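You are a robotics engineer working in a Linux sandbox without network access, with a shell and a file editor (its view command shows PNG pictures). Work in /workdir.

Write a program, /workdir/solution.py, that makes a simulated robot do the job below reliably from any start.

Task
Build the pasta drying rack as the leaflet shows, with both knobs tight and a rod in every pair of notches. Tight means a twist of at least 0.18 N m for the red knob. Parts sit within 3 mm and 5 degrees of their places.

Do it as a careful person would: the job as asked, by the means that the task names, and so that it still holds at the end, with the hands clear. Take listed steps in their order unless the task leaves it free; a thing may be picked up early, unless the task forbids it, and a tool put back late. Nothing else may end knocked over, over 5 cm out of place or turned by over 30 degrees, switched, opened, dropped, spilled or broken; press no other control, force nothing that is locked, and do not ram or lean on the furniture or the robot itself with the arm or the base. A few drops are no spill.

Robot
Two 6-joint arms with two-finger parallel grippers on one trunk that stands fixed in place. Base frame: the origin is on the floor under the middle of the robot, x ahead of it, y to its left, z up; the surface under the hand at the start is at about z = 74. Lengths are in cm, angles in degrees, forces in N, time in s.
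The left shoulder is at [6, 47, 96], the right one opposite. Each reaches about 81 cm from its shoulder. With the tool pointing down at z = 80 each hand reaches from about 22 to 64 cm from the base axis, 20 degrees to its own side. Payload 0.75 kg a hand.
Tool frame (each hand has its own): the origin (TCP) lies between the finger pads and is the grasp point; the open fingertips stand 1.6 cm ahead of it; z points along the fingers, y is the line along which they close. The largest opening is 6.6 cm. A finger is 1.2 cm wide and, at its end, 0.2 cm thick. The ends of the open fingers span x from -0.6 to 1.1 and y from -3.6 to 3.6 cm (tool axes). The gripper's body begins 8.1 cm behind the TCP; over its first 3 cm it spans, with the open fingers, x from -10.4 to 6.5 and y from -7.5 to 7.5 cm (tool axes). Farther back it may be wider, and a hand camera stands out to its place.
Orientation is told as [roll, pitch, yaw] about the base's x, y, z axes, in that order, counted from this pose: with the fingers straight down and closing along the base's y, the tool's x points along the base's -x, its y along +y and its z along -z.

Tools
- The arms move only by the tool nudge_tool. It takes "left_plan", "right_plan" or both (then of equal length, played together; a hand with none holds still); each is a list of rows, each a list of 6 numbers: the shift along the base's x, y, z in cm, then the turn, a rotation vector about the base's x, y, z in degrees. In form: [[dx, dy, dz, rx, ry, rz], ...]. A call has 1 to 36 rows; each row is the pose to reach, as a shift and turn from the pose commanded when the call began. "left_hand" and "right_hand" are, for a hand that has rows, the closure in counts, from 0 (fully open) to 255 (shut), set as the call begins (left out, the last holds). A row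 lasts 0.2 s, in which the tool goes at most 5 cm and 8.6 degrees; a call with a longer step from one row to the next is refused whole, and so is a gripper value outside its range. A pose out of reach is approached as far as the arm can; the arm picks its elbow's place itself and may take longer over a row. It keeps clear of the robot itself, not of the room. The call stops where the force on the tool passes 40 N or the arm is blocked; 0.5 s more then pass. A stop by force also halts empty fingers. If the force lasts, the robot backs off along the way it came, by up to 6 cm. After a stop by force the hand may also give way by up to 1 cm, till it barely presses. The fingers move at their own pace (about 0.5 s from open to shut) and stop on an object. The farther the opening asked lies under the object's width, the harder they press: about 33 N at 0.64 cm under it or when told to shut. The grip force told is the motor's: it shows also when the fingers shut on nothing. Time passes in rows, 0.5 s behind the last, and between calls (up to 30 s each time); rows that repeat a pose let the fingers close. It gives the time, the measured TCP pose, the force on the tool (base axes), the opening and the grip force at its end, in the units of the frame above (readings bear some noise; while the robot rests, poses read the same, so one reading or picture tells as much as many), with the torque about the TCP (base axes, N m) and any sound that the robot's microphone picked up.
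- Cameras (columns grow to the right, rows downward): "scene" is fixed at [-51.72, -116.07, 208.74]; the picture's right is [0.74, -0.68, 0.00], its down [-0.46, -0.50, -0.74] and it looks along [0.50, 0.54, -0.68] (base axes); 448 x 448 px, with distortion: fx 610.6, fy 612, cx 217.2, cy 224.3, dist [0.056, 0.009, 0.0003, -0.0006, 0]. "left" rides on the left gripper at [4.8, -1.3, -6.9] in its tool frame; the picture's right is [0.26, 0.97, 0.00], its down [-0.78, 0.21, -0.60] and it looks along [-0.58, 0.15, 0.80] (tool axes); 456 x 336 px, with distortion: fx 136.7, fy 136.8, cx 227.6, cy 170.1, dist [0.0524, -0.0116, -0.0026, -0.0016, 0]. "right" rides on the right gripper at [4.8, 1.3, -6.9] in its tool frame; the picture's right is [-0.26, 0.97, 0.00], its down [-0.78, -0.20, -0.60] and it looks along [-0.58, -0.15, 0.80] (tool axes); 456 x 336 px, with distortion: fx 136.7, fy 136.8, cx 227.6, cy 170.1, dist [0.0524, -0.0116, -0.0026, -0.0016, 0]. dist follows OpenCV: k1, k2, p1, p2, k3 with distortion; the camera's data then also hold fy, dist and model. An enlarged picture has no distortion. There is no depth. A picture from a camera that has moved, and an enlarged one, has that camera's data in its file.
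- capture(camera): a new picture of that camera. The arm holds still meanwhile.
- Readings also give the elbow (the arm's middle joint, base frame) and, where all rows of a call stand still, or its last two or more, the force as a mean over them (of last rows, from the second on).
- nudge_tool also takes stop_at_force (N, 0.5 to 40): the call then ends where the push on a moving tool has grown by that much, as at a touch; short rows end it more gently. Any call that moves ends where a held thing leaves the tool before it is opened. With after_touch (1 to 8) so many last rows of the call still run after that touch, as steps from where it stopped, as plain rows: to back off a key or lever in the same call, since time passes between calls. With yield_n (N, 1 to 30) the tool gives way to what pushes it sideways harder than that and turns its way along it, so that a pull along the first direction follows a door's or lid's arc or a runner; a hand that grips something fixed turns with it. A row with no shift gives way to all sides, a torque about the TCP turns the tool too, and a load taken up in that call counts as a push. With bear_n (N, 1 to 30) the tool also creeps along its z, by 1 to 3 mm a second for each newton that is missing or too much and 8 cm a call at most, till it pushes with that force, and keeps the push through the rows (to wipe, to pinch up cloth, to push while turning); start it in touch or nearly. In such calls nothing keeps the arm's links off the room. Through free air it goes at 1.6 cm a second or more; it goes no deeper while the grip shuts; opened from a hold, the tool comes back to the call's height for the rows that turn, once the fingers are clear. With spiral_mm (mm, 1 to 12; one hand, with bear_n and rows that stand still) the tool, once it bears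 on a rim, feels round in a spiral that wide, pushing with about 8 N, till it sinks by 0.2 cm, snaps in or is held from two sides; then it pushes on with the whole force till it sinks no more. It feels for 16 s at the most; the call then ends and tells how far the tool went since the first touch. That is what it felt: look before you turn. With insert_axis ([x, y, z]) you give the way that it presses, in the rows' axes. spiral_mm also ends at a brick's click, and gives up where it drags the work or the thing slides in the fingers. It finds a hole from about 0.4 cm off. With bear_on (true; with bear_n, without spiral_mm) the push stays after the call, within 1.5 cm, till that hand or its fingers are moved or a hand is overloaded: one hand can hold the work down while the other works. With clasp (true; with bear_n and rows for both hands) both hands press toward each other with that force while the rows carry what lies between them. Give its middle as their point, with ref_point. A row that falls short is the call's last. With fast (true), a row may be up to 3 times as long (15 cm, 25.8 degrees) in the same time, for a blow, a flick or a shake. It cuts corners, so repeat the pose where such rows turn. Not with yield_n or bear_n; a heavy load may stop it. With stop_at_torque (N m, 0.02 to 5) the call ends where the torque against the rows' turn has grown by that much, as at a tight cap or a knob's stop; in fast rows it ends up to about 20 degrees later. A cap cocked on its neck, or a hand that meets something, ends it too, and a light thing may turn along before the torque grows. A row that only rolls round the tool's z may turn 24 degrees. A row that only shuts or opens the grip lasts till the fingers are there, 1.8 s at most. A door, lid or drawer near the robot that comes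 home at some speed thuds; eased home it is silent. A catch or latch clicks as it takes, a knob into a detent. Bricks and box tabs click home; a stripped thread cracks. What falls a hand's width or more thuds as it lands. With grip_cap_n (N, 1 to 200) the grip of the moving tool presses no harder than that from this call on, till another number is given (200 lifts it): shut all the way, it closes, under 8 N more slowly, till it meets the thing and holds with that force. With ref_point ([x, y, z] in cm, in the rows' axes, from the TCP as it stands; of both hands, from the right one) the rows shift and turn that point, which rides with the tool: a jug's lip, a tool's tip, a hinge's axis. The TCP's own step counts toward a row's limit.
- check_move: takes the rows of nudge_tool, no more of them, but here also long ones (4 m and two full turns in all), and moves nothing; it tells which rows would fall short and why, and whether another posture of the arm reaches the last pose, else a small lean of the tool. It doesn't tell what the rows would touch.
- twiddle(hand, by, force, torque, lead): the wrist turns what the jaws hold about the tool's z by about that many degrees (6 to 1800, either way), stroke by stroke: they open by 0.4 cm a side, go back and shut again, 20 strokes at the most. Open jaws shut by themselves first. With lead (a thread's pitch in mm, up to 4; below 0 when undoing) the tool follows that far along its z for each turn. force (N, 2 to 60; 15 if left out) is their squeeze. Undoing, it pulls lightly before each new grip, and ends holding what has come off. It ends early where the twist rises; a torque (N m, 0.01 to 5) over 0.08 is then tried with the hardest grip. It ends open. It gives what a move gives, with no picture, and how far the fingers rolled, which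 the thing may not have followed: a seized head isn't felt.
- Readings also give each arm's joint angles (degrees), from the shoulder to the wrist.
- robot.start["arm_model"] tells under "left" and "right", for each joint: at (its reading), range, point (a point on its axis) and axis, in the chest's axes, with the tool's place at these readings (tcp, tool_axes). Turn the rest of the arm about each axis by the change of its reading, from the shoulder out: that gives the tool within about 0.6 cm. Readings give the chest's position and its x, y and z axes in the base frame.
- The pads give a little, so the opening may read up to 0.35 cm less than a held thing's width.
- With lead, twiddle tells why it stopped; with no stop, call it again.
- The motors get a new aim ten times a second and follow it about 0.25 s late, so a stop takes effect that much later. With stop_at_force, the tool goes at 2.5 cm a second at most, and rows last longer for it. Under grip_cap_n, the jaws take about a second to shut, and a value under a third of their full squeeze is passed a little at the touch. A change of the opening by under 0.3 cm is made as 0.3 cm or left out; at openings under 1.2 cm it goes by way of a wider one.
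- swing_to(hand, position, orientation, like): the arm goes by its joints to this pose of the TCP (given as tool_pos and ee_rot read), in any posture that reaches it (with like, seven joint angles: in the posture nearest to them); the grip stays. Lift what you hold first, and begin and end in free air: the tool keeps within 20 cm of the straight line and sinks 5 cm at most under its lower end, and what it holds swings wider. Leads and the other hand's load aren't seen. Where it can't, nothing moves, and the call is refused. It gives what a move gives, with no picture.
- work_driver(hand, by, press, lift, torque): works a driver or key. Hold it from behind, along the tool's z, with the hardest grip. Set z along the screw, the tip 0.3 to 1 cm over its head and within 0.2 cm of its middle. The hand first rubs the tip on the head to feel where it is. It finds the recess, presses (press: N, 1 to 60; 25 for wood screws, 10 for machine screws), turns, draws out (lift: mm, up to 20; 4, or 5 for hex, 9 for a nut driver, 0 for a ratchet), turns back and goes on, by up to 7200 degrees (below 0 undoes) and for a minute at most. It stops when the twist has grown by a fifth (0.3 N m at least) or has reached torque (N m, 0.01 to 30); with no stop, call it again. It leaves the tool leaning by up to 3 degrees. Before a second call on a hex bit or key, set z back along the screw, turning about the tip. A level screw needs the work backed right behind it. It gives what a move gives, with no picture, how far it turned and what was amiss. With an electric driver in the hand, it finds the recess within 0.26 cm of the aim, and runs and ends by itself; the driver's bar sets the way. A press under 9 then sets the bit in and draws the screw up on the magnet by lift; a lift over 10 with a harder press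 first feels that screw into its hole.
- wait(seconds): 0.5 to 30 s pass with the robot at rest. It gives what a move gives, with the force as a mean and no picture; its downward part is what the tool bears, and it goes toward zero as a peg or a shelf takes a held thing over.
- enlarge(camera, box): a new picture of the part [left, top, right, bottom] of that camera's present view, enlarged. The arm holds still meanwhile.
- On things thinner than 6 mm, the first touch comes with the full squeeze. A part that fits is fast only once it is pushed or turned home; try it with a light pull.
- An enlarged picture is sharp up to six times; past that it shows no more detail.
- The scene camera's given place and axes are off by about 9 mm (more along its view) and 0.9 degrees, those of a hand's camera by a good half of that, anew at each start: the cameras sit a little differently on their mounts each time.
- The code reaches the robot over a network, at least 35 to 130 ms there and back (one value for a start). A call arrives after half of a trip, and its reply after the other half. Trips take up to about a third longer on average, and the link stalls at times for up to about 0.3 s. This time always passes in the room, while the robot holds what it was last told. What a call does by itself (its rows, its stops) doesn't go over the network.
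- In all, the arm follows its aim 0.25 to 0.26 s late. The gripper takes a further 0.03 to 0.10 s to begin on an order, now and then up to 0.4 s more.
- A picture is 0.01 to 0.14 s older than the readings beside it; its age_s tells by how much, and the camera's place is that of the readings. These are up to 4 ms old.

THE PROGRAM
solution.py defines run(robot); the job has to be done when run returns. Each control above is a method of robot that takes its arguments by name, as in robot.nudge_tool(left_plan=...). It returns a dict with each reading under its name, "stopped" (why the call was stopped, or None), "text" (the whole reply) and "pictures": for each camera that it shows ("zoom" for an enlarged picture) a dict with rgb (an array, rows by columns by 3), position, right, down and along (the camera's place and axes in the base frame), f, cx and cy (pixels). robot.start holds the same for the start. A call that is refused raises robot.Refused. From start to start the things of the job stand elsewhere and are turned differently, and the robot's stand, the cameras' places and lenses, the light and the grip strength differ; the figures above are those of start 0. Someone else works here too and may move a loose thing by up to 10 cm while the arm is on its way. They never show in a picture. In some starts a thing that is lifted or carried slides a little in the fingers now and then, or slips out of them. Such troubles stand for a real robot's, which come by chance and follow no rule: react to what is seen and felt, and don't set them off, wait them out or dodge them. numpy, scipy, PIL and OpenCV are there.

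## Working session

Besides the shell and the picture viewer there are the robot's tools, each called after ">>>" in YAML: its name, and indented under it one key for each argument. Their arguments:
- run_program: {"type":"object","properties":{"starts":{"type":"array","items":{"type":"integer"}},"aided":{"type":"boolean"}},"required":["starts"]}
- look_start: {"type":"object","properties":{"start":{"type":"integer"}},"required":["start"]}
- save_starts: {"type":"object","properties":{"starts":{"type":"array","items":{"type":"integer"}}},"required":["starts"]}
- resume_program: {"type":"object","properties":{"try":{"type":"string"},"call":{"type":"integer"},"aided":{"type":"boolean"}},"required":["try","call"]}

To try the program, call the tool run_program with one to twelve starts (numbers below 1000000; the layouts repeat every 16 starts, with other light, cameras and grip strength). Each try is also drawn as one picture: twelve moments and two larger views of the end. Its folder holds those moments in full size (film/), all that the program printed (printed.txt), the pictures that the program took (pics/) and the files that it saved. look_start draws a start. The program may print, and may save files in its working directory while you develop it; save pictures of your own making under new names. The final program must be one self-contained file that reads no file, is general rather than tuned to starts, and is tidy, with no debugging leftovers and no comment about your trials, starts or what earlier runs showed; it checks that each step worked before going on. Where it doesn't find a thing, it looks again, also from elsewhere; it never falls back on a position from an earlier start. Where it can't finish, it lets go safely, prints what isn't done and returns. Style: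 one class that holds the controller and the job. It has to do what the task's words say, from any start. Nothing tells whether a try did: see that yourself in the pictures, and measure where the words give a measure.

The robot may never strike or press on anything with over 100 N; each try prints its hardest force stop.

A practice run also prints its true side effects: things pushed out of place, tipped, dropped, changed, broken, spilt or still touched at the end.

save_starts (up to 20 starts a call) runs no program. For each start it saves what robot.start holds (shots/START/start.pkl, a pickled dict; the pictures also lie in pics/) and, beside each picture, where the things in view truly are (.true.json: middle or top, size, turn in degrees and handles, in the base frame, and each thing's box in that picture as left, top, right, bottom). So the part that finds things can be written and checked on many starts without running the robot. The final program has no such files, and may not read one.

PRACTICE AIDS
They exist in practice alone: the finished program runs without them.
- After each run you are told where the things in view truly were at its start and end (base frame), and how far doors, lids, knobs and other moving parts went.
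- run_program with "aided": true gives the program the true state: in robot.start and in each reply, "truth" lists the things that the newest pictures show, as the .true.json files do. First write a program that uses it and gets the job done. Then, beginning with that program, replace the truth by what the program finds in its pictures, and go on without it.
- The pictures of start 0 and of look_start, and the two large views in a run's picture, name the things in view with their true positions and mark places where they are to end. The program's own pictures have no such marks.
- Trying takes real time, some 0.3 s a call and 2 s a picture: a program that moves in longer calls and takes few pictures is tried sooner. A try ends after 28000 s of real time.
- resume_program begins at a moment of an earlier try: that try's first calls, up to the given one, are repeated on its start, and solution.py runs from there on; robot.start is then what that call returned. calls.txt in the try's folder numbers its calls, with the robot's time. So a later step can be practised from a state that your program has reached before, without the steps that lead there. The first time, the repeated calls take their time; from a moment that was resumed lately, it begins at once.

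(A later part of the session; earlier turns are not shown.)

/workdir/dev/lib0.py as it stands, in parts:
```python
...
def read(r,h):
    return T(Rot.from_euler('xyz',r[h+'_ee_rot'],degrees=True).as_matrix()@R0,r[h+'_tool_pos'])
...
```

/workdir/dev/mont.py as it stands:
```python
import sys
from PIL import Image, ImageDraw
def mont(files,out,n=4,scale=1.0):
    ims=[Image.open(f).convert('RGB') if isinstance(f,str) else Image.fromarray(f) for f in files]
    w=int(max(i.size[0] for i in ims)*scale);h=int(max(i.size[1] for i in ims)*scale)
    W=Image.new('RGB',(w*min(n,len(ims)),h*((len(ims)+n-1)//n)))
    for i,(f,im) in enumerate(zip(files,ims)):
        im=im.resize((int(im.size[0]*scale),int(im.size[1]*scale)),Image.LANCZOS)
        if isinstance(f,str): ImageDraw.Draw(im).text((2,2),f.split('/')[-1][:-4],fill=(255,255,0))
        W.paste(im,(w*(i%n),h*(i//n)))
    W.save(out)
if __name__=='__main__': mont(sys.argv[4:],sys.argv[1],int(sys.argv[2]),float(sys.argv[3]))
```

```bash
cd /workdir; cat src/f_motion.py src/g_plan.py
```

```text
    # ------------------------------------------------------------------ driving the arms

    def call(self, tool, **arguments):
        reply = getattr(self.robot, tool)(**arguments)
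        if "time" in reply:
            self.note(reply)
        return reply

    def note(self, reply):
        """Takes in the readings; the coarse joint angles are refined by the tool's pose."""
        weights = np.diag([100, 100, 100, 700, 700, 700.0]) ** 2
        for arm in self.arms:
            rotation = Rotation.from_euler("xyz", reply[f"{arm.name}_ee_rot"], degrees=True).as_rotvec()
            pose = to_pose(np.r_[reply[f"{arm.name}_tool_pos"], rotation]) @ TOOL_DOWN
            joints = np.radians(np.delete(reply[f"{arm.name}_joint angles"], 2)) * JOINT_SIGNS[arm.name]
            slope = self.joint_twists(arm.name, joints, pose)
            miss = to_twist(invert(self.forward(arm.name, joints)) @ pose)
            arm.joints = joints + np.linalg.solve(slope.T @ weights @ slope + 1e6 * np.eye(6), slope.T @ weights @ miss)
            arm.opening, arm.twist = reply[f"{arm.name}_opening"], -pose[:3, 2] @ reply[f"{arm.name}_moment"]
            arm.shape, arm.gripping = self.finger_shape(arm.opening), reply[f"{arm.name}_grip_force"] > 5

    def give(self, arm, joints, point, force):
        """How far the aim of the soft joints must lead for the tool to push with a force at one of its points."""
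        frame = shift(*carry(self.forward(arm.name, joints), np.array([point]))[0])
        return self.joint_twists(arm.name, joints, frame)[:3].T @ force / JOINT_STIFFNESS

    def sag(self, arm, joints):
        return self.give(arm, joints, (0, 0, -12), (0, 0, 10)) * (0, 1.08, 0.8, 0, 0, 0)

    def swing(self, arm, aim):
        """Goes to joint aims by the joints. Unlike rows this is absolute, and can pass a straight wrist."""
        pose = self.forward(arm.name, aim) @ TOOL_DOWN
        try:
            reply = self.call("swing_to", hand=arm.name, position=pose[:3, 3].tolist(),
                              orientation=Rotation.from_matrix(pose[:3, :3]).as_euler("xyz", degrees=True).tolist(),
                              like=np.insert(np.degrees(aim) * JOINT_SIGNS[arm.name], 2, 0).tolist())
        except self.robot.Refused:
            return False
        arm.aim = arm.joints if reply["stopped"] else aim
        return not reply["stopped"]

    def anchor(self, arm):
        """Makes the motors' aim known again, where the arm stands."""
        arm.aim, arm.lag, arm.trim = arm.joints + self.sag(arm, arm.joints), np.zeros(6), np.zeros(6)
        self.swing(arm, arm.aim.clip(*JOINT_LIMITS))

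    def send(self, arm, aims, **options):
        """Sends joint aims as rows. Tells whether all were played."""
        poses = [self.forward(arm.name, arm.aim)]
        for before, aim in zip([arm.aim, *aims], aims):
            step = gap(poses[-1], self.forward(arm.name, aim))
            limit = 8.2 if np.abs(aim - before)[:5].any() else 23.5
            count = int(max(np.linalg.norm(step[:3]) / 4.7, np.degrees(np.linalg.norm(step[3:])) / limit)) + 1
            poses += list(self.forward(arm.name, np.linspace(before, aim, count + 1)[1:]))
        for first in range(0, len(poses) - 1, 36):
            rows = np.array([gap(poses[first], pose) for pose in poses[first + 1:first + 37]])
            rows[:, 3:] = np.degrees(rows[:, 3:])
            reply = self.call("nudge_tool", **{f"{arm.name}_plan": rows.round(4).tolist()}, **options)
            if reply["stopped"] or "out of reach" in reply["text"]:
                self.anchor(arm)
                return False
        arm.aim = aims[-1]
        return True

    def play(self, arm, aims, **options):
        """Plays joint aims, and minds the loads. Tells whether all were played."""
        bends = np.array([arm.aim, *aims])[:, 4]
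        straight = np.flatnonzero((np.abs(bends[1:]) < 0.2) | (bends[1:] * bends[:-1] < 0))
        if len(straight) and np.abs(bends - bends[0]).max() > 0.2:
            first, last = straight[0], straight[np.argmax(np.diff(straight, append=999) > 1)] + 1
            last = min(last, len(aims) - 1)
            done = (self.send(arm, aims[:first] or [arm.aim], **options)
                    and (self.swing(arm, aims[last]) or self.send(arm, aims[first:last + 1]))
                    and (last + 1 == len(aims) or self.play(arm, aims[last + 1:])))
        else:
            done = self.send(arm, aims, **options)
        for each in self.arms:
            if each.load and each.opening < 0.1:
                self.drop(each)
        return done

    def drop(self, arm):
        """Notes that a hand has lost its load."""
        part, arm.load = arm.load, None
        self.attach(part, None)
        part.lost = part.fallen = True
        raise RuntimeError(f"{part.name} slipped out of the {arm.name} hand")

    def drive(self, arm, path, pace=1.0, free=True, **options):
        """Follows true joint waypoints, leading each joint by its sag and stiction. `free` means out of touch."""
        path = np.vstack([arm.joints, np.array(path) - arm.bias])
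        path = np.where(np.ptp(path, axis=0) < SMALLEST_STEP, arm.joints, path)
        path = np.vstack([path[:1]] + [np.linspace(a, b, 4)[1:] for a, b in zip(path, path[1:])])
        poses = self.forward(arm.name, path)
        effort = np.r_[0, np.cumsum(np.max([np.linalg.norm(np.diff(poses[:, :3, 3], axis=0), axis=1) / 4.2,
                                            np.linalg.norm(np.diff(poses[:, :3, :3], axis=0), axis=(1, 2)) / 0.19,
                                            np.abs(np.diff(path, axis=0)).max(1) / 0.17], 0) / pace + 1e-9)]
        steps = np.ones(int(effort[-1] + 1.6))
        steps[-1] = 0.4
        marks = np.cumsum(steps) / steps.sum() * effort[-1]
        aims, before, arm.lag = [], arm.joints, np.zeros(6)
        for joints in np.column_stack([np.interp(marks, effort, column) for column in path.T]):
            arm.lag = np.where(np.abs(joints - before) > 0.0003, np.sign(joints - before) * JOINT_STICTION, arm.lag)
            aims.append(joints + self.sag(arm, joints) + arm.lag + arm.trim)
            before = joints
        arrived = self.play(arm, aims, **options)
        if arrived and free:
            arm.trim = np.clip(arm.trim + before - arm.joints, -0.035, 0.035)
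        walk = np.abs(np.diff(path, axis=0)).sum(0).clip(0, 1)
        self.cov[arm.slot, arm.slot] += np.diag(walk * np.radians(0.03) ** 2)
        return arrived

    def glide(self, arm, goal, pace=0.5, **options):
        """Moves the tool along a straight line to a true pose."""
        start, path = self.where(arm), [arm.joints + arm.bias]
        step = gap(start, goal)
        for share in np.linspace(0, 1, 2 + int(np.linalg.norm(step[:3]) / 1.5 + 6 * np.linalg.norm(step[3:])))[1:]:
            pose, joints = advance(start, share * step), path[-1]
            for _ in range(3):
                slope = self.joint_twists(arm.name, joints, pose) * [[1], [1], [1], [15], [15], [15]]
                miss = to_twist(invert(self.forward(arm.name, joints)) @ pose) * [1, 1, 1, 15, 15, 15]
                joints = joints + np.linalg.solve(slope.T @ slope + 2 * np.eye(6), slope.T @ miss)
            path.append(joints)
        return self.drive(arm, path[1:], pace, **options)

    def raise_by(self, arm, height, pace=0.5, **options):
        return self.glide(arm, shift(z=height) @ self.where(arm), pace, **options)

    def settle(self, arm, goal, point=FINGERTIP, tolerance=(0.08, 0.08, 0.25), degrees=0.7, tries=4):
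        """Brings a point of the tool within tolerance of where a goal pose puts it; by the wrist alone if that will do."""
        lever, tolerance = shift(*point), np.r_[tolerance, np.full(3, np.radians(degrees))]
        for attempt in range(tries + 1):
            joints, now = arm.joints + arm.bias, self.where(arm) @ lever
            miss = gap(now, goal @ lever) / tolerance
            if np.abs(miss).max() < 1 or attempt == tries:
                return np.abs(miss).max() < 1
            slope = self.joint_twists(arm.name, joints, shift(*now[:3, 3]))[:, 3:] / tolerance[:, None]
            step = np.linalg.lstsq(slope, miss, rcond=0.02)[0]
            fine = np.abs(miss - slope @ step).max() < 0.9
            if not (self.drive(arm, [joints + np.r_[0, 0, 0, step]]) if fine else self.glide(arm, goal, 0.4)):
                return False

    @staticmethod
    def resting(arm):
        """The present aim without the lead for stiction, under which the joints would creep on."""
        lag, arm.lag = arm.lag, np.zeros(6)
        return arm.aim - lag

    def roll(self, arm, degrees, pace, **options):
        """Turns the last joint to an angle, by `pace` degrees a row."""
        aim, rows = self.resting(arm), 1 + int(abs(np.degrees(arm.aim[5]) - degrees) / pace)
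        return self.play(arm, list(np.linspace(aim, np.r_[aim[:5], np.radians(degrees)], rows + 1)[1:]), **options)

    @staticmethod
    def counts(opening):
        return int(np.clip(round((MAX_OPENING - opening) * 255 / MAX_OPENING), 0, 255))

    def set_fingers(self, arm, opening):
        """Opens the fingers to a width, or shuts them hard for 0."""
        self.play(arm, [self.resting(arm)], **{f"{arm.name}_hand": self.counts(opening)})

    # ------------------------------------------------------------------ keeping clear, and paths

    @staticmethod
    def hand_spheres(arm, opening):
        """Rows of x, y, z and radius that cover the gripper, in the tool's frame."""
        fingers = [(1.25, (0.05, 0.55), 0.1, 0.25), (0.5, (-0.2, 0.65), 0.28, 0.38), (-0.6, (-0.45, 0.7), 0.58, 0.55),
                   (-2.0, (-0.8, 0.7), 1.0, 0.85), (-3.7, (-1.3, 0.9), 1.4, 1.2), (-5.7, (-2.0, 1.6), 1.6, 1.6)]
        side = 1.5 if arm.name == "right" else -1.5
        return np.array([(x, s * (opening / 2 + y), z, r) for z, xs, y, r in fingers for x in xs for s in (-1, 1)]
                        + [(x, y, -9.8, 1.8) for x in (-1.8, 0.8) for y in (-6.1, -3.1, 0, 3.1, 6.1)]
                        + [(5.5, side, -8.6, 1.5), (3.3, side, -9.0, 1.2), (-8.2, 0, -11.5, 3.4), (-5, 0, -12.5, 2.6),
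                           (-0.7, 0, -12.5, 3.8), (0, 0, -16.5, 3.8), (0, 0, -20, 4.0)])

    def body(self, arm, joints, opening, loaded=True):
        """Centres and radii of spheres that cover an arm, and what it holds, at many joint sets."""
        spheres = self.hand_spheres(arm, opening)
        if loaded and arm.load:
            low, high, rounding = HULLS[arm.load.kind]
            radius = rounding + np.min(np.subtract(high, low)) * 0.65 + 0.2
            axes = [np.linspace(a, b, 2 + int((b - a) / 2.4)) if b - a > 3 else [(a + b) / 2] for a, b in zip(low, high)]
            points = carry(arm.load.pose, np.stack(np.meshgrid(*axes), -1).reshape(-1, 3))
            spheres = np.vstack([spheres, np.c_[points, np.full(len(points), radius)]])
        links = self.links(arm.name, joints)
        along = np.arange(5, 31, 5.0)[:, None]
        points = [carry(links[6], spheres[:, :3]), carry(links[3], along * (-1, 0, 0)), carry(links[1], along[2:] * (0, 0, 1))]
        return np.concatenate(points, -2), np.r_[spheres[:, 3], np.full(10, 4.2)]

    @staticmethod
    def lookup(layer, points):
        """Values of a table map under points."""
        rows = np.clip((points[..., 0] - MAP_X[0, 0]) / CELL + 0.5, 0, layer.shape[0] - 1).astype(int)
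        columns = np.clip((points[..., 1] - MAP_Y[0, 0]) / CELL + 0.5, 0, layer.shape[1] - 1).astype(int)
        return layer[rows, columns]

    @staticmethod
    def to_hull(kind, pose, points):
        low, high, rounding = HULLS[kind]
        points = (points - pose[:3, 3]) @ pose[:3, :3]
        return np.linalg.norm(points - np.clip(points, low, high), axis=-1) - rounding

    def obstacles(self, *ignore):
        """Kinds and poses of the parts that lie or stand somewhere."""
        return [(part.kind, self.where(part)) for part in self.parts
                if not part.lost and part not in ignore and part.parent not in self.arms]

    @staticmethod
    def walled(obstacles):
        """The obstacles, with walls in place of the fitted bearers: a hand is hard to get out from under them."""
        return obstacles + [(kind, shift(z=z) @ pose) for kind, pose in obstacles
                            if kind == "bearer" and pose[2, 3] > TABLE_Z + 15 for z in (-10, -5, 6)]

    def room(self, points, obstacles):
        """Distance of points from the table, the robot's platform and all that stands on the table."""
        x, height = points[..., 0], points[..., 2] - TABLE_Z
        free = np.minimum(height, np.hypot((x - PLATFORM_X).clip(0), (points[..., 2] - PLATFORM_Z).clip(0)) - PLATFORM_MARGIN)
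        free = np.minimum(free, np.hypot(self.lookup(self.to_rest, points), np.maximum(height - 1.7, 0)))
        free = np.minimum(free, np.hypot(self.lookup(self.to_leaflet, points), np.maximum(height - 32, 0)))
        for kind, pose in obstacles:
            near = height < pose[2, 3] - TABLE_Z + 12 + 19 * abs(pose[2, 2]) * (kind in ("upright", "rod"))
            free[near] = np.minimum(free[near], self.to_hull(kind, pose, points[near]))
        return free

    def clearance(self, arm, joints, opening, obstacles, loaded=True, other_arm=True):
        """Free distance round each sphere of an arm at many joint sets, with the spheres' radii."""
        points, radii = self.body(arm, joints, opening, loaded)
        free = self.room(points, obstacles)
        column = np.linalg.norm(points[..., :-10, :] - SHOULDER[arm.name] + (0, 0, 4), axis=-1) - 11
        free[..., :-10] = np.minimum(free[..., :-10], column)
        if other_arm:
            other = self.other(arm)
            low, high = points.min((0, 1)) - 10, points.max((0, 1)) + 10
            for centre, radius in zip(*self.body(other, other.joints + other.bias, other.opening)):
                if (centre > low).all() and (centre < high).all():
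                    free = np.minimum(free, np.linalg.norm(points - centre, axis=-1) - radius)
        return free - radii, radii

    def other(self, arm):
        return self.left if arm is self.right else self.right

    def postures(self, arm, stages):
        """Joints for the first of some arrays of tool poses, and what it costs to reach them all; inf if out of reach."""
        choices = []
        for roll in (0, np.pi):
            joints = [self.inverse(arm.name, stages[0], roll)]
            joints += [self.inverse(arm.name, poses, joints[0][..., 3]) for poses in stages[1:]]
            joints = np.array(joints)
            room = np.minimum(joints - JOINT_LIMITS[0], JOINT_LIMITS[1] - joints).min(-1)
            bend = joints[..., 2] - ELBOW_BEND
            cost = (4 * np.exp(-8 * room.clip(0)) + 30 * np.exp(-7 * bend.clip(0)) + 0.4 * np.abs(joints[..., 3])
                    + 3 * np.exp(-(joints[..., 4] / 0.3) ** 2) + 3 * np.abs(joints - joints[0])[..., 3])
            choices.append((joints, np.where((room > 0.05) & (bend > 0.3), cost, np.inf).max(0)))
        (joints, cost), (flipped, flipped_cost) = choices
        return np.where((cost <= flipped_cost)[:, None], joints, flipped), np.minimum(cost, flipped_cost)

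    def rate(self, arm, stages, opening, obstacles, loaded=False, slack=0.0):
        """Like `postures`, with a cost for passing near things, and inf for overlapping them by more than `slack`."""
        joints, cost = self.postures(arm, stages)
        opening = np.broadcast_to(opening, cost.shape)
        for width in np.unique(opening):
            for stage in joints[:2]:
                index = np.flatnonzero(np.isfinite(cost) & (opening == width))
                if len(index):
                    free, radii = self.clearance(arm, stage[index], width, obstacles, loaded, False)
                    cost[index] += np.where((free / radii).min(1) > -slack, np.exp(-4 * free.clip(0) / (radii + 0.2)).sum(1), np.inf)
        return joints, cost

    @staticmethod
    def segment(start, end):
        """Joint sets from one to another. The forearm doesn't roll while the wrist is straight, as poses can't tell it."""
        joints = np.linspace(start, end, 3 + int(np.linalg.norm((end - start) * JOINT_LEVERS) / 2.2))
        share = np.r_[0, np.cumsum(ramp(np.abs(joints[1:, 4] + joints[:-1, 4]), 0.4, 1.0) + 1e-3)]
        joints[:, 3] = start[3] + (end[3] - start[3]) * share / share[-1]
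        return joints[1:]

    def route(self, arm, goal, opening):
        """Joint waypoints to a goal that keep well clear of everything, or None."""
        start, obstacles = arm.joints + arm.bias, self.obstacles()

        def free(joints):
            return self.clearance(arm, joints, opening, obstacles)[0].min(1)

        def apart(a, b):
            return np.linalg.norm((a - b) * JOINT_LEVERS, axis=-1)

        ends = free(np.array([start, goal]))

        def needed(joints):
            near_ends = np.minimum(ends[0] + 0.06 * margin * apart(joints, start), ends[1] + 0.06 * margin * apart(joints, goal))
            return np.minimum(near_ends - 0.5, margin)

        def passable(a, b):
            joints = self.segment(a, b)
            return (free(joints) > needed(joints)).all()

        def exits(joints):
            x, y, z, back = self.random.normal((0, 0, 6, 6), (5, 5, 6, 4), (30, 4)).T
            return self.inverse(arm.name, shift(x, y, z) @ self.forward(arm.name, joints) @ shift(z=-back), joints[3])

        def straightened(way):
            if len(way) == 1:
                return way[1:]
            far = next((i for i in range(len(way) - 1, 1, -1) if passable(way[0], way[i])), 1)
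            return np.vstack([self.segment(way[0], way[far]), straightened(way[far:])])

        for scatter, margin in ((0.1, 3), (0.25, 2.5), (0.45, 2), (0.25, 1.2)):
            if passable(start, goal):
                return self.segment(start, goal)
            nodes = start + self.random.uniform(-0.3, 1.3, (240, 1)).clip(0, 1) * (goal - start)
            nodes[:, 1:3] += self.random.uniform(0, 1, (240, 1)) * (TUCKED - nodes[:, 1:3])
            nodes += scatter * self.random.normal(0, 1, (240, 6))
            nodes = np.vstack([nodes, exits(start), exits(goal)]).clip(*JOINT_LIMITS * 0.97)
            nodes = np.vstack([start, goal, nodes[(free(nodes) > needed(nodes) + 0.5) & (nodes[:, 2] > 0.5) & (np.abs(nodes[:, 4]) > 0.4)]])
            lengths, checked = (apart(nodes[:, None], nodes) + 4) ** 1.6, set()
            for _ in range(120):
                before = shortest_path(lengths, indices=1, return_predecessors=True)[1]
                if before[0] < 0:
                    break
                path = [0]
                while path[-1] != 1:
                    path.append(before[path[-1]])
                for a, b in zip(path, path[1:]):
                    if (a, b) not in checked and not passable(nodes[a], nodes[b]):
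                        lengths[a, b] = lengths[b, a] = 0
                        break
                    checked.add((a, b))
                else:
                    return straightened(nodes[path])
        return None

    def travel(self, arm, goal, opening=None):
        """Takes the arm to true joint angles round all obstacles, setting the fingers on the way."""
        options = {} if opening is None else {f"{arm.name}_hand": self.counts(opening)}
        for _ in range(4):
            path = self.route(arm, goal, max(arm.opening, opening or 0))
            if path is None:
                self.raise_by(arm, np.clip(84 - self.where(arm)[2, 3], 0, 3))
            elif self.drive(arm, path, **options) and np.abs(arm.joints + arm.bias - goal).max() < 0.5:
                return
        raise RuntimeError(f"the {arm.name} arm found no way")

    def go(self, arm, pose, opening=None):
        """Takes the tool to a pose, or to one above it if there is no room."""
        joints, cost = self.postures(arm, [shift(z=np.arange(0, 16, 3)) @ pose])
        free = self.clearance(arm, joints[0], MAX_OPENING, self.obstacles(), other_arm=False)[0].min(1)
        self.travel(arm, joints[0, np.argmax(np.minimum(free, 3.5) - 99 * np.isinf(cost))], opening)

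    def withdraw(self, arm):
        """Takes an arm out to its own side."""
        pose = upright_tool(33, 0.9 * SHOULDER[arm.name][1] - 8 * (arm is self.right), 104)
        if np.linalg.norm(gap(self.where(arm), pose)) > 2:
            self.go(arm, pose)
```

View /tmp/m.png

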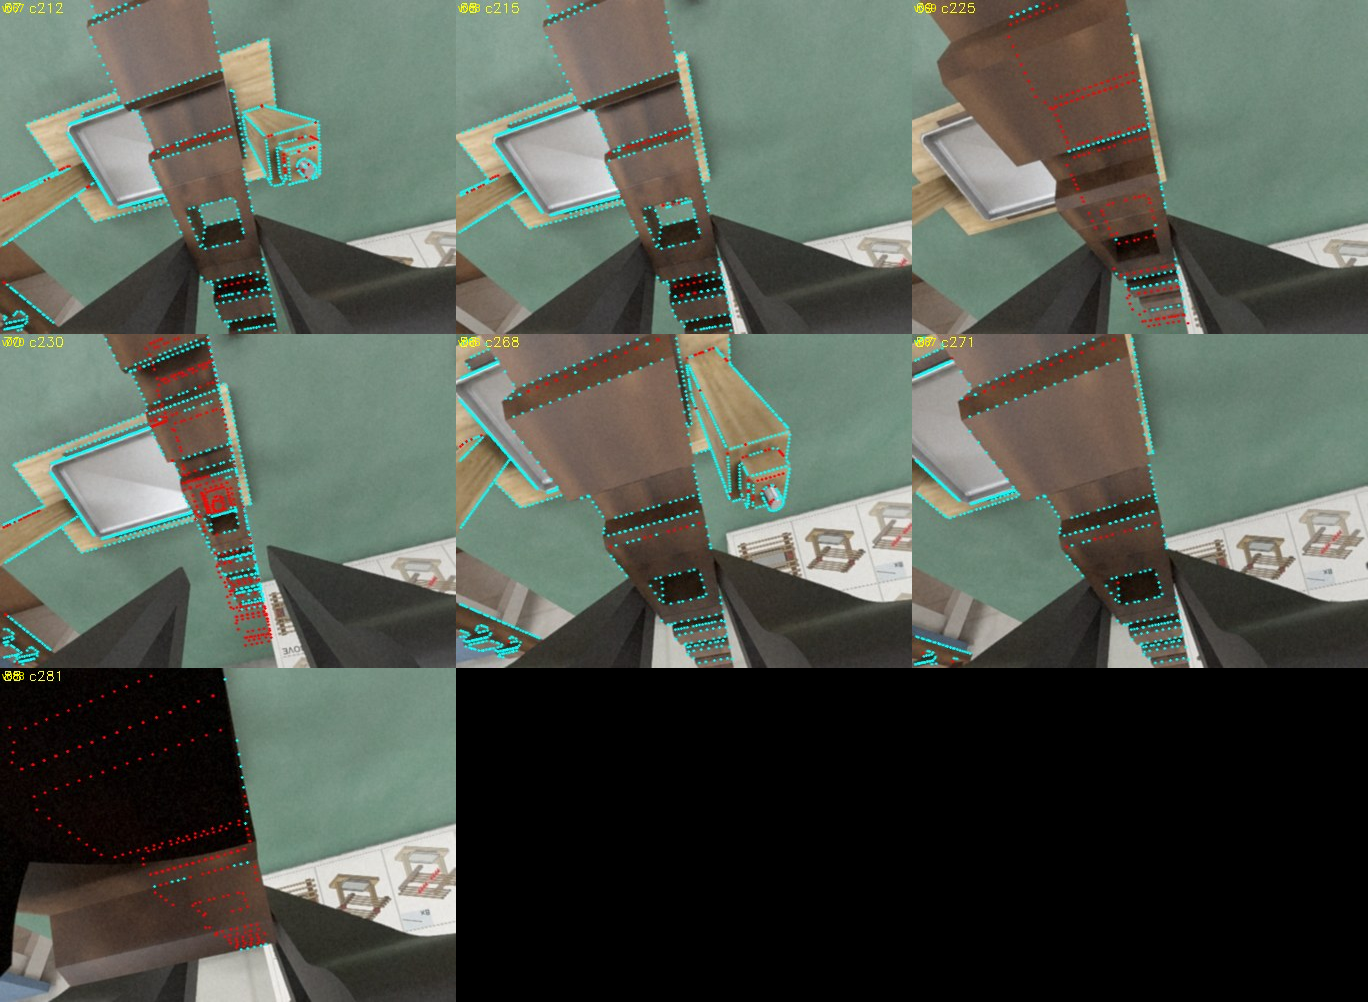

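```bash
cd /workdir; sed -n 668,850p runs/057_start200/log.txt | grep -v 'out of sight' | sed 's/  */ /g; s/ q \[[^]]*\]//; s/\[ /[/g; s/ \]/]/g' | cut -c1-150 | grep -v "rating\|rod [0-9]\|drive left" | head -110
```

```text
[295 360s] drive right 23 2.0s at [25.03 -29.08 104.07] miss [-0.03 0.08 -0.07 -0.56 0.81 -0.05] F [3.4, 4.0, 1.8] o 2.55
[297 362s] drive right 10 1.7s at [39.57 -29.1 103.18] miss [0.43 0.1 0.82 0.28 -1.36 0.16] F [-4.8, -2.5, -1.8] o 2.55
[299 364s] drive right 18 2.0s at [40.17 -54.09 104.67] miss [-0.17 0.09 -0.67 0.56 0.74 -0.] F [6.5, -2.0, 2.1] o 2.53
[301 366s] drive right 10 1.7s at [25.05 -54.07 107.07] miss [-0.05 0.07 -0.07 -0.15 0.31 -0.33] F [4.7, -1.6, 2.5] o 2.53
[302 366s] SETBACK RuntimeError('the base is not in sight') ['recover', 'find_base']
[302 366s] DUMP set302.pkl call 302
[303 369s] drive right 8 3.1s at [32.9 -50.05 103.6] miss [0.1 -0.25 0.4 -0.24 -1.02 0.06] F [-5.6, 0.5, -4.3] o 2.53
[313 381s] drive right 32 3.1s at [47.02 -12.2 104.18] miss [-0.02 0.2 -0.18 0.23 -0. 0.24] F [-5.0, -4.3, -2.9] o 2.53
[315 383s] drive right 11 1.7s at [32.18 -11.89 104.23] miss [-0.18 -0.11 -0.23 -0.64 0.46 0.01] F [6.9, 8.3, 2.6] o 2.53
[317 385s] drive right 20 2.1s at [32.07 -35.95 103.9] miss [-0.07 -0.05 0.1 -0.09 0.34 0.08] F [5.6, 2.6, 1.3] o 2.53
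[319 387s] drive right 10 1.6s at [46.83 -36.04 103.57] miss [0.17 0.04 0.43 0.12 -1.1 -0.28] F [-7.6, -1.1, -2.8] o 2.53
[321 389s] drive right 15 2.1s at [46.79 -60.86 104.12] miss [0.21 -0.14 -0.12 0.49 -0.2 0.14] F [-6.8, 2.7, -4.3] o 2.53
[323 390s] drive right 9 1.7s at [32.09 -61.23 107.21] miss [-0.09 0.23 -0.21 0.27 0.86 -0.01] F [6.2, -2.8, 1.8] o 2.53
[324 390s] SETBACK RuntimeError('the base is not in sight') ['recover', 'find_base']
[324 390s] DUMP set324.pkl call 324
[325 394s] drive right 10 3.1s at [32.91 -50.25 104.13] miss [0.09 -0.05 -0.13 -0.23 0.09 0.01] F [6.7, -0.5, 2.8] o 2.53
[335 406s] drive right 34 3.1s at [43.82 -8.73 103.41] miss [0.18 -0.27 0.59 0.49 -0.56 -0.17] F [-8.5, -10.3, -5.4] o 2.53
[337 408s] drive right 11 1.9s at [28.98 -8.96 104.09] miss [0.02 -0.04 -0.09 -0.12 0.18 0.37] F [5.3, 10.0, 2.7] o 2.53
[339 410s] drive right 21 2.1s at [28.95 -32.94 104.2] miss [0.05 -0.06 -0.2 -0.49 0.73 -0.32] F [5.1, 3.4, 2.3] o 2.53
[341 411s] drive right 10 1.6s at [43.98 -33.21 103.43] miss [0.02 0.21 0.57 0.53 -1.24 0.19] F [-6.3, -2.9, -3.7] o 2.53
[343 413s] drive right 16 2.1s at [43.93 -58.09 104.28] miss [0.07 0.09 -0.28 0.52 0.35 0.14] F [7.5, -2.3, 2.2] o 2.53
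[345 415s] drive right 9 1.7s at [29.13 -57.85 107.26] miss [-0.13 -0.15 -0.26 0.21 0.68 -0.32] F [5.6, -1.2, 1.5] o 2.53
[346 415s] v 117 base 1 OK q=0.75/0.50 n=85 d [-1.92 0.2 0.01 0.06 0.03 4.33]
[346 415s] v 116 base 1 OK q=0.75/0.50 n=88 d [0.15 0.08 0.16 0.17 -0.26 0.]
[346 415s] v 118 base 1 OK q=0.86/0.50 n=24 d [-0.01 0.07 0.05 0.1 0.04 -0.06]
[346 415s] INSPECT
[348 420s] drive right 26 2.0s at [52.39 -64.37 105.1] miss [0.2 0.23 0.5 -0.34 -0.9 0.17] F [-11.6, 4.0, -6.1] o 2.53
[349 420s] v 119 base 1 OK q=0.81/0.48 n=102 d [0.05 -0.02 -0.03 -0.04 -0.08 0.02]
[349 420s] v 119 tray 1 OK q=0.85/0.51 n=200 d [0.15 0.03 -0.05 0. -0.19 -0.04]
[349 420s] v 119 upright 2 OK q=0.87/0.50 n=46 d [-0.01 -0.03 0.01 -0.11 0.01 0.01]
[349 420s] v 119 bearer 2 OK q=0.84/0.50 n=65 d [0.05 0.1 0.05 -0.15 -0.01 -0.26]
[350 424s] drive right 12 4.0s at [55.42 -49.8 105.48] miss [-0.19 -0.08 0.13 -0.15 0.37 0.06] F [6.5, 0.4, -1.4] o 2.53
[351 424s] v 120 base 1 OK q=0.83/0.50 n=51 d [-0.07 0.04 0.01 0.04 0.04 0.02]
[351 424s] v 120 tray 1 OK q=0.47/0.24 n=10 d [-0.01 0.02 -0. 0.03 0.01 -0.01]
[351 424s] v 120 bearer 2 OK q=0.71/0.50 n=66 d [0.04 -0.02 0.01 -0.01 0.09 0.12]
[351 424s] TRAY [-0.05 -0.12 -0.1 0.52 0.12 0.01] h [-0.12 -0.08 -0.06 -0.15]
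[351 424s] TRAY [-0.05 -0.12 -0.1 0.52 0.12 0.01] h [-0.12 -0.08 -0.06 -0.15]
[351 424s] seat tray 1 0.19 own [-0.11 0.07 -0.1] base [-0.05 -0.12 -0.1 0.52 0.12 0.01]
[351 424s] seat upright 1 0.09 own [-0.01 -0.04 0.08] base [0.04 0. 0.08 -0.09 -0.08 -0.]
[351 424s] seat upright 2 0.05 own [0.04 0.02 0.01] base [-0.03 0.03 0.01 0.11 -0.03 -0.25]
[351 424s] seat bearer 2 0.06 own [0.05 0.04 -0.01] base [0.07 0.03 0.07 -0.4 0.03 0.03]
[351 424s] INSPECTED 4 lost []
[351 424s] right bias [-0.78 0.36 -0.49 4.28 -2.55 0.84] sd [0.13 0.08 0.11 0.05 0.08 0.12] cam [4.95 1.2 -6.58]
[351 424s] left bias [1.41 -0.18 0.23 -1.01 0.49 1.02] sd [0.12 0.15 0.23 0.12 0.19 0.16] cam [4.55 -1.17 -7.49]
[351 424s] base 1 [51.98 -56.64 75.53] -100.7 on None
[351 424s] tray 1 [51.87 -56.57 77.39] -100.7 on base 1
[351 424s] upright 1 [49.85 -67.96 85.49] 31.2 on base 1
[351 424s] upright 2 [54.15 -45.3 85.41] 144.8 on base 1
[351 424s] bearer 1 [54.9 -48.9 105.32] -60.4 on right
[351 424s] bearer 2 [49.92 -67.91 94.58] -10.7 on upright 1
[351 424s] knob 1 [50.26 -5.85 75.1] -0.0 on None
[351 424s] knob 2 [40.85 -30.48 75.1] 0.0 on None
[351 424s] DUMP stock351.pkl call 351
[351 424s] SETBACK RuntimeError('there is no room to lay bearer 1 aside') ['<lambda>', 'lay_aside']
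[351 424s] DUMP set351.pkl call 351
[351 424s] FILL bearer
[352 429s] drive right 16 4.8s at [55.2 -45.54 99.14] miss [-0.17 0.08 -0.13 0.03 -0.04 0.1] F [11.2, -0.4, 0.2] o 2.53
[353 430s] drive right 3 1.2s at [54.2 -49.4 98.78] miss [0.08 0.01 0.01 0.19 0.09 -0.21] F [9.5, 0.5, -0.2] o 2.53
[354 430s] v 121 bearer 1 OK q=0.85/0.68 n=58 d [0.06 0.01 0.16 -0.01 0.67 -0.6]
[354 430s] v 121 base 1 OK q=0.87/0.51 n=36 d [-0.03 -0.03 0.04 -0.01 -0.05 -0.03]
[354 430s] v 121 tray 1 OK q=0.84/0.50 n=129 d [0.15 0.06 0.04 -0.04 -0.21 0.05]
[354 430s] v 121 upright 1 OK q=0.85/0.50 n=22 d [0.01 -0.02 0. -0.05 -0.02 0.05]
[354 430s] v 121 upright 2 OK q=0.82/0.55 n=127 d [-0.1 0.03 -0.05 -0.2 -0.12 0.26]
[354 430s] v 121 bearer 2 OK q=0.87/0.50 n=53 d [0. -0.02 0. 0.06 0.1 -0.06]
[355 432s] drive right 3 2.0s at [55.01 -45.35 98.11] miss [0.04 -0.04 0.13 -0.34 -0.25 0.06] F [-7.2, -0.1, -1.8] o 2.53
[355 432s] settled True [0.04 -0.05 0.13 -0.34 -0.25 0.06]
[356 432s] v 122 bearer 1 OK q=0.86/0.57 n=59 d [-0. -0. 0. -0.02 0.01 -0.02]
[356 432s] v 122 base 1 OK q=0.85/0.50 n=39 d [0.01 -0.05 0.01 -0.04 -0.03 -0.01]
[356 432s] v 122 tray 1 OK q=0.84/0.50 n=111 d [0.08 -0.05 0.01 -0.14 -0.08 -0.18]
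[356 432s] v 122 bearer 2 OK q=0.87/0.50 n=21 d [0.04 0.01 0. -0.02 0.02 0.1]
[357 434s] drive right 1 1.7s at [55.12 -45.51 97.02] miss [-0.09 0.09 -0.12 0.08 -0.21 0.28] F [1.3, 0.6, 2.4] o 2.53
[358 435s] drive right 1 0.8s at [55.05 -45.47 96.89] miss [-0. 0.04 0.1 0.23 0.13 0.08] F [7.4, -0.1, 0.8] o 2.53
[358 435s] settled True [-0.02 0.05 0.01 0.14 -0.31 0.08]
[359 436s] drive right 1 1.0s at [54.98 -45.31 95.87] miss [0.04 -0.11 -0.02 -0.28 0.44 -0.42] F [1.5, 0.0, 3.0] o 2.53
[360 437s] drive right 1 1.0s at [55.2 -45.39 95.4] miss [-0.18 -0.03 -0.67 -0.21 1.28 -0.34] F [2.0, 0.0, 8.3] o 2.53
[362 439s] pushed 5.0 [55.22 -45.36 95.38] [1.2, -0.3, 8.4]
[363 439s] v 123 bearer 1 OK q=0.83/0.56 n=63 d [-0. 0. 0. 0.01 0.02 0.02]
[365 442s] pushed 10 [55.2 -45.48 95.37] [2.2, -0.1, 7.9]
[367 444s] pushed 18.0 [55.2 -45.57 95.38] [-1.6, -0.9, 6.5]
[367 444s] LOWERED bearer True [0.2 -0.15 0.53 0.3 -0.83 0.16] radial [0.24 -0.08]
[369 446s] drive right 4 1.4s at [52.85 -45.09 101.03] miss [0.18 -0.01 -0.09 -0.2 0.21 -0.61] F [1.0, -0.2, -5.2] o 3.64
[370 446s] v 124 base 1 OK q=0.87/0.53 n=103 d [-0.08 -0.04 0. -0.07 -0.04 0.02]
[370 446s] v 124 tray 1 OK q=0.86/0.52 n=266 d [0.06 -0.15 0.12 0.13 -0.11 0.01]
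[370 446s] v 124 upright 1 OK q=0.81/0.50 n=14 d [-0.01 0.03 -0.01 0.02 0.02 0.01]
[370 446s] v 124 upright 2 OK q=0.55/0.47 n=41 d [-0.03 0.05 -0. -0.14 -0.06 -0.06]
[370 446s] v 124 bearer 2 OK q=0.87/0.50 n=48 d [0.02 -0.01 0.01 0.01 0.05 0.06]
[370 446s] v 124 bearer 1 OK q=0.87/0.59 n=95 d [-0.02 -0.02 0. -0.01 -0.04 0.51]
[370 446s] v 124 bearer 1 OK q=0.87/0.61 n=94 d [-0. -0. 0. -0.04 0.02 -0.]
[370 446s] FILLED bearer 1 0.05 [-0.01 -0.01 -0.01 -0.01 -0.05 0.43]
[370 446s] DUMP f05.pkl call 370
[370 446s] TRUE [('rack base', [50.9, -57.4, 75.5]), ('notched bearer', [48.7, -68.7, 94.5]), ('notched bearer', [53.1, -46.1, 94.5])]
[370 446s] FILL knob
[370 446s] GRASP right knob 2 1
[371 450s] drive right 15 3.4s at [41. -30.48 81.95] miss [-0.15 -0. 0.01 0.11 0.1 0.15] F [0.4, 0.4, 2.3] o 5.04
[371 450s] settled True [-0.16 0. 0.01 0.11 0.1 0.15]
[372 450s] v 125 knob 2 OK q=0.82/0.50 n=62 d [-0.07 -0.05 -0.05 -0.02 0.03 -0.02]
[372 450s] AGAIN 125 knob 2 0.59
[373 451s] drive right 2 1.3s at [40.79 -30.49 79.45] miss [-0.01 -0.04 0.01 0.22 -0.15 0.29] F [2.1, 0.6, 2.9] o 5.04
[373 451s] settled True [-0. -0.03 0.01 0.22 -0.15 0.29]
[374 451s] v 126 knob 2 OK q=0.80/0.50 n=72 d [-0.01 -0.01 -0.04 -0.06 0.09 0.04]
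[374 451s] AGAIN 126 knob 2 0.59
[375 453s] drive right 3 2.1s at [40.72 -30.55 75.86] miss [0.06 0.02 0.1 -0.14 0.15 -0.11] F [1.1, 0.5, 2.1] o 5.04
[375 453s] settled True [0.05 0.02 0.1 -0.14 0.15 -0.11]
[376 454s] gripped 2.85
[377 456s] drive right 5 1.4s at [40.56 -30.51 81.85] miss [0.12 -0.05 -0.03 -0.24 -0.04 -0.32] F [-0.7, 0.8, -5.2] o 2.85
[378 456s] v 127 knob 2 OK q=0.82/0.50 n=65 d [-0.04 -0.03 -0.1 -0.92 1.51 -0.01]
[379 460s] drive right 31 3.9s at [49.66 -68.02 101.5] miss [0.11 0.2 -0.06 0.13 -0.38 0.51] F [-9.0, 4.5, -3.2] o 2.85
[380 461s] drive right 3 1.2s at [52.23 -68.3 99.51] miss [-0.01 0.01 0. -0.1 -0.07 0.06] F [-10.3, 3.3, -2.7] o 2.85
[381 461s] v 128 knob 2 OK q=0.77/0.50 n=63 d [-0.03 0. 0.04 -0.07 0.17 0.01]
[381 461s] v 128 base 1 OK q=0.85/0.50 n=133 d [-0.06 0.06 0.05 0.07 0.09 -0.]
```

```bash
cd /workdir; python3 - <<'E'
import glob,re,os
n=0;bad=[]
for f in sorted(glob.glob('runs/*/log.txt')):
    r=int(f.split('/')[1][:3])
    if r<30: continue
    L=open(f).read().split('\n')
    for i,l in enumerate(L):
        if 'LOWERED bearer' in l:
            n+=1
            pre=[x for x in L[max(0,i-25):i] if 'pushed 5' in x or 'pushed 18' in x]
            if pre or 'False' in l: bad.append((f.split('/')[1],len(pre),re.sub(r'\s+',' ',l)[:110]))
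print(n,len(bad))
for b in bad: print(*b)
E
```

```text
126 7
036_start36 2 [237 286s] LOWERED bearer True [ 0.64 0.32 0.49 1.1 -0.76 -0.12] radial [0.65 0.28]
036_start36 2 [291 360s] LOWERED bearer True [-0.55 -0. -0.31 -0.32 0.58 -0.29] radial [0.26 0.49]
055_start71 1 [219 287s] LOWERED bearer False [ 0.11 0.05 1.65 0.9 -0.78 0.34] radial [0.1 0.07]
055_start71 1 [231 298s] LOWERED bearer True [-0. -0.05 -0.04 0.27 -0.19 -0.01] radial [ 0.01 -0.05]
057_start200 2 [227 272s] LOWERED bearer True [ 0.37 -0. 0.28 0.64 1.32 -0.84] radial [0.34 0.14]
057_start200 2 [367 444s] LOWERED bearer True [ 0.2 -0.15 0.53 0.3 -0.83 0.16] radial [ 0.24 -0.08]
057_start213 1 [221 284s] LOWERED bearer False [ 0.07 0.35 1.74 1.09 -0.74 0.08] radial [-0.05 -0.35]
```

```bash
cd /workdir; python3 dev/mont.py /tmp/m.png 3 0.8 runs/057_start200/v0{93,94,95,96,97,98}.jpg; sed -n 278,303p runs/057_start200/calls.txt | cut -c1-220; cat src/h_survey.py
```

```text
278 331.8 s nudge_tool
279 333.2 s nudge_tool
280 334.0 s nudge_tool
281 334.1 s enlarge
282 345.4 s nudge_tool
283 347.5 s nudge_tool
284 347.6 s enlarge
285 349.2 s nudge_tool
286 349.3 s enlarge
287 351.5 s nudge_tool
288 351.5 s enlarge
289 353.2 s nudge_tool
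290 353.3 s enlarge
291 356.5 s nudge_tool
292 356.6 s enlarge
293 358.3 s nudge_tool
294 358.3 s enlarge
295 360.3 s nudge_tool
296 360.4 s enlarge
297 362.0 s nudge_tool
298 362.1 s enlarge
299 364.0 s nudge_tool
300 364.1 s enlarge
301 365.7 s nudge_tool
302 365.8 s enlarge
303 368.8 s nudge_tool
    # ------------------------------------------------------------------ finding the parts

    def top_view(self, views):
        """The table from above: how much each cell looks like each material, and which cells were seen."""
        cells = np.stack([MAP_X, MAP_Y, np.full_like(MAP_X, TABLE_Z + 1.3)], -1)
        layers, total = np.zeros(MAP_X.shape + (7,), np.float32), np.full(MAP_X.shape, 1e-9, np.float32)
        for view in views:
            raised = [t for t in self.things if t.shape and (t.kind == "arm" or self.middle(t)[2] > TABLE_Z + 8)]
            rows, columns = np.mgrid[:view.size[1]:4, :view.size[0]:4]
            depth = self.cast(self.scene(view, raised), self.rays(view, np.c_[columns.ravel(), rows.ravel()]))[0]
            clear = cv2.erode((depth > 500).reshape(rows.shape).astype(np.float32), np.ones((5, 5)), borderValue=0)
            camera = self.where(view.arm.camera, view)
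            pixels = self.project(view, carry(invert(camera), cells)).astype(np.float32)
            sight = cells - camera[:3, 3]
            weight = cv2.remap(clear, pixels / 4, None, cv2.INTER_LINEAR) * (sight[..., 2] ** 2 / (sight ** 2).sum(-1)) ** 6
            seen = weight > 1e-5
            colours = cv2.remap(view.image, pixels, None, cv2.INTER_LINEAR)[seen]
            layers[seen] += weight[seen, None] * self.likeness(colours, view.green)
            total[seen] += weight[seen]
        return layers / total[..., None]

    @staticmethod
    def distances(mask):
        """How far each map cell lies from a mask."""
        return cv2.distanceTransform((~mask).astype(np.uint8), cv2.DIST_L2, 5) * CELL

    def grown(self, mask, distance):
        """A map mask grown by a distance, or shrunk by a negative one."""
        return self.distances(~mask) > -distance if distance < 0 else self.distances(mask) <= distance

    def covered(self, parts, margin):
        """The map cells that lie under parts."""
        return self.under([(part.kind, self.where(part)) for part in parts], margin)

    def under(self, hulls, margin):
        mask = np.zeros(MAP_X.shape, bool)
        for kind, pose in hulls:
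            middle = carry(pose, np.mean(HULLS[kind][:2], 0)[None])[0]
            cells = np.stack([MAP_X, MAP_Y, np.full_like(MAP_X, middle[2])], -1)
            near = np.hypot(MAP_X - middle[0], MAP_Y - middle[1]) < 17 + margin
            mask[near] |= self.to_hull(kind, pose, cells[near]) <= margin
        return mask

    def map_table(self, layers):
        """Maps the table top and the leaflet that stands on it."""
        green = self.grown(self.grown(layers[..., GREEN] > 0.6, -1), 1)
        labels, sizes = cv2.connectedComponentsWithStats(self.grown(green, 1.5).astype(np.uint8))[1:3]
        outline = cv2.convexHull(cv2.findNonZero((green & (labels == 1 + sizes[1:, 4].argmax())).astype(np.uint8)))
        table = cv2.fillConvexPoly(np.zeros(MAP_X.shape, np.uint8), outline, 1).astype(bool)
        foreign = cv2.blur(layers[..., GREEN], (9, 9)) < 0.3
        leaflet = self.grown(self.grown(foreign & (MAP_X > 45) & self.grown(table, 3), -8), 9.5)
        self.table, self.to_leaflet = table & ~leaflet, self.distances(leaflet)

    def map_rest(self, layers):
        """Maps the walnut rest that the rods lie on."""
        found = [part for part in self.parts if not part.lost and part.parent not in self.arms]
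        known = self.covered([part for part in found if part.kind != "rod"], 1.5)
        near = self.covered([part for part in found if part.kind == "rod" and not part.seat], 7) | (self.to_rest < 1)
        rest = (layers[..., WALNUT] > 0.5) & self.grown(self.table, -2) & near & ~known
        self.to_rest = self.distances(self.grown(self.grown(rest, 1.2), -1.2))

    @staticmethod
    def spots(layer, half_length, half_width):
        """Yields the poses at which a rectangle stands out in a map layer, best first."""
        size = int((half_length + 2.5) / CELL)
        x, y = np.mgrid[-size:size + 1, -size:size + 1] * CELL
        angles = np.radians(np.arange(0, 180, 2.5 if half_width < 1 else 5 if half_length > half_width else 180))
        scores = []
        for angle in angles:
            edge = np.maximum(np.abs(x * np.cos(angle) + y * np.sin(angle)) - half_length,
                              np.abs(y * np.cos(angle) - x * np.sin(angle)) - half_width)
            inside, ring = ramp(edge, 0.15, -0.15), ramp(edge, 0.15, 0.5) * ramp(edge, 1.6, 1.3)
            scores.append(cv2.filter2D(layer, -1, inside / inside.sum() - 0.8 * ring / ring.sum(), borderType=cv2.BORDER_CONSTANT))
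        angle, score = angles[np.argmax(scores, 0)], np.max(scores, 0)
        while score.max() > 0.22:
            cell = np.unravel_index(score.argmax(), score.shape)
            pose = shift(MAP_X[cell], MAP_Y[cell], TABLE_Z) @ turn("z", angle[cell])
            yield pose
            along, across = np.abs(np.stack([MAP_X - MAP_X[cell], MAP_Y - MAP_Y[cell]], -1) @ pose[:2, :2]).transpose(2, 0, 1)
            score[(along < half_length + 2) & (across < half_width + 1.2)] = 0

    def recognise(self, part, poses, views, shifts, degrees, parent=None, least=0.33):
        """Takes the one of several poses that fits the pictures best. Tells whether any fits."""
        ratings = []
        for pose in poses:
            self.put(part, parent, pose, shifts, degrees)
            ratings.append(self.rating(part, views))
        self.put(part, parent, poses[int(np.argmax(ratings))], shifts, degrees)
        return max(ratings) > least and any([self.measure(view, part) for view in self.best_views(part, views)])

    def realign(self, view, part):
        """Sides and notches also match at wrong places along a part. Tells whether a poor fit gave way to a clearly better one."""
        pose, known, rating = part.pose, self.cov.copy(), self.rating(part, [view])
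        if rating > 0.57 or part.kind == "knob":
            return False
        axis = self.stance(part.kind, np.eye(4))[1]
        guesses = pose @ shift(*np.outer(axis, np.arange(-10.5, 11, 0.7)))
        spread = SLIPPED[part.kind] if part.parent else ((0.4, 0.4, 0.05), (0.3, 0.3, 1))
        better = self.recognise(part, guesses, [view], *spread, part.parent, max(rating + 0.08, 0.55))
        if better and axis @ self.cov[part.slot, part.slot][:3, :3] @ axis < 0.3 ** 2:  # an end or a notch must show
            return True
        part.pose, self.cov = pose, known
        return False

    def rating(self, part, views):
        """How well a part fits pictures near where it is thought to be, from 0 to about 0.7."""
        fits = [fit for fit in (self.sight(view, part) for view in self.best_views(part, views)) if fit]
        return sum((0.6 * fit.quality + 0.4 * fit.weakest) * fit.count for fit in fits) / (10 + sum(fit.count for fit in fits))

    def best_views(self, part, views):
        """The three pictures that show a part best."""
        point = self.middle(part)

        def badness(view):
            camera = self.where(view.arm.camera, view)
            pixel = self.project(view, carry(invert(camera), point[None]))[0]
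            outside = (np.abs(pixel / view.size - (0.5, 0.35)) - (0.35, 0.25)).clip(0).sum()
            return np.linalg.norm(point - camera[:3, 3]) + 100 * outside
        return sorted(views, key=badness)[:3]

    def identify(self, part, spot, views):
        """Finds out how a part lies at a spot of the table, or leaves it lost as it was."""
        pose, ways = part.pose, LYING[part.kind][3] + (TUMBLED.get(part.kind, []) if part.fallen else [])
        if part.kind == "rod" or part.fallen:
            spread = (0.7, 0.7, 0.6), (2, 2, 10) if part.kind == "knob" else 2
        else:
            spread = (1.0, 1.0, 0.01), (0.03, 0.03, 3)
        if not self.recognise(part, [spot @ way for way in ways], views, *spread):
            part.pose, part.lost = pose, True
        part.spot = spot

    def detect(self, kind, views, layers):
        """Looks for the lost parts of a kind in the top view."""
        material, half_length, half_width, _ = LYING[kind]
        missing = [part for part in self.parts if part.lost and part.kind == kind]
        if not missing:
            return
        others = [part for part in self.parts if not part.lost and self.middle(part)[2] < TABLE_Z + 8]
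        layer = layers[..., material] * self.grown(self.table, -1)
        layer *= ~self.covered([part for part in others if LYING[part.kind][0] == material], 0.5)
        if kind == "bearer":
            layer *= (self.to_rest > 1) * ~self.covered([part for part in others if part.kind == "rod"], 0.5)
        for spot in islice(self.spots(layer, half_length, half_width), len(missing) + 3):
            self.identify(missing[0], spot, views)
            missing = [part for part in missing if part.lost]
            if not missing:
                break

    def look_over(self, point, distance, yaw=0, arms=None):
        """A picture of the surroundings of a point, from a free place above it."""
        yaws, lean, back = np.mgrid[-90:91:30, 0:61:15, 0:13:4].reshape(3, -1)
        for arm in arms or self.arms:
            heading = np.degrees(np.arctan2(*(point - SHOULDER[arm.name])[1::-1]))
            poses = upright_tool(*point, heading + yaws, lean) @ shift(-3, 0, -distance - back)
            joints, cost = self.rate(arm, [poses, poses @ shift(z=3)], MAX_OPENING, self.obstacles(), True)
            if np.isfinite(cost).any():
                self.withdraw(self.other(arm))
                best = np.argmin(cost + lean / 20 + back / 4 + np.abs(yaws - yaw) / 45)
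                self.travel(arm, joints[0, best], None if arm.load else MAX_OPENING)
                return self.photograph(arm)
        raise RuntimeError("no hand can look there")

    def calibrate(self, arm, views):
        """Finds how a camera sits on its mount from the outline of the fingers, starting with the best of many fits."""
        given, fits = arm.camera.pose, []
        for arm.camera.pose in shift(0, np.array([-0.5, 0, 0.5]), 0) @ given:
            fits += [(view, self.sight(view, arm)) for view in views]
        arm.camera.pose = given
        best, fit = max(fits, key=lambda pair: pair[1].quality + pair[1].weakest if pair[1] else 0)
        self.accept(best, arm, fit)
        for view in views:
            if view is not best:
                self.measure(view, arm)

    def survey(self, offset=0.0):
        """Pictures of the whole table, each arm over its own half."""
        views = []
        for arm, ys in ((self.left, (12, 40)), (self.right, (-58, -33, -9))):
            stops = [(x, y) for i, y in enumerate(ys) for x in ((29, 44), (44, 29))[i % 2]]
            for x, y in stops if arm is self.left else stops[::-1]:
                self.go(arm, upright_tool(x - offset, y + offset, 104, lean=x - 31), None if arm.load else MAX_OPENING)
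                views.append(self.photograph(arm))
            if self.table is None:
                self.calibrate(arm, views[-len(stops):])
        return views

    def find_base(self, views):
        """Finds the base anew, with whatever stands on it, since a move along its edges hardly shows nearby."""
        base, layers = self.base, self.top_view(views)
        layer = (layers[..., PINE] + layers[..., STEEL] * self.seats[0].done) * self.grown(self.table, -1)
        spots = [spot @ spin("z", 180 * (spot[:2, 0] @ base.pose[:2, 0] < 0))
                 for spot in islice(self.spots(layer, *LYING["base"][1:3]), 2)]
        pose = base.pose
        if not self.recognise(base, [pose, *spots], views, (1.0, 1.0, 0.01), (0.03, 0.03, 3)):
            base.pose, base.lost = pose, True
            raise RuntimeError("the base is not in sight")

    def take_stock(self, views):
        """Checks the loose parts against the pictures of a survey, and finds those that are lost."""
        if self.table is None:
            self.map_table(self.top_view(views))
            self.find_base(views)
            for view in views:
                self.measure(view, self.base)
            self.map_table(self.top_view(views))
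        for part in self.parts[1:]:
            if not part.lost and not part.seat and part.parent not in self.arms:
                self.loosen(part, (0.1, 0.1, 0.002), (0.03, 0.03, 0.5))
                part.lost = self.rating(part, views) < 0.5
        layers = self.top_view(views)
        for kind in ("upright", "rod", "tray", "knob", "bearer"):
            self.detect(kind, views, layers)
        for part in self.parts:
            if not part.lost:
                self.keep_above_table(part)
        self.map_rest(self.top_view(views))
```

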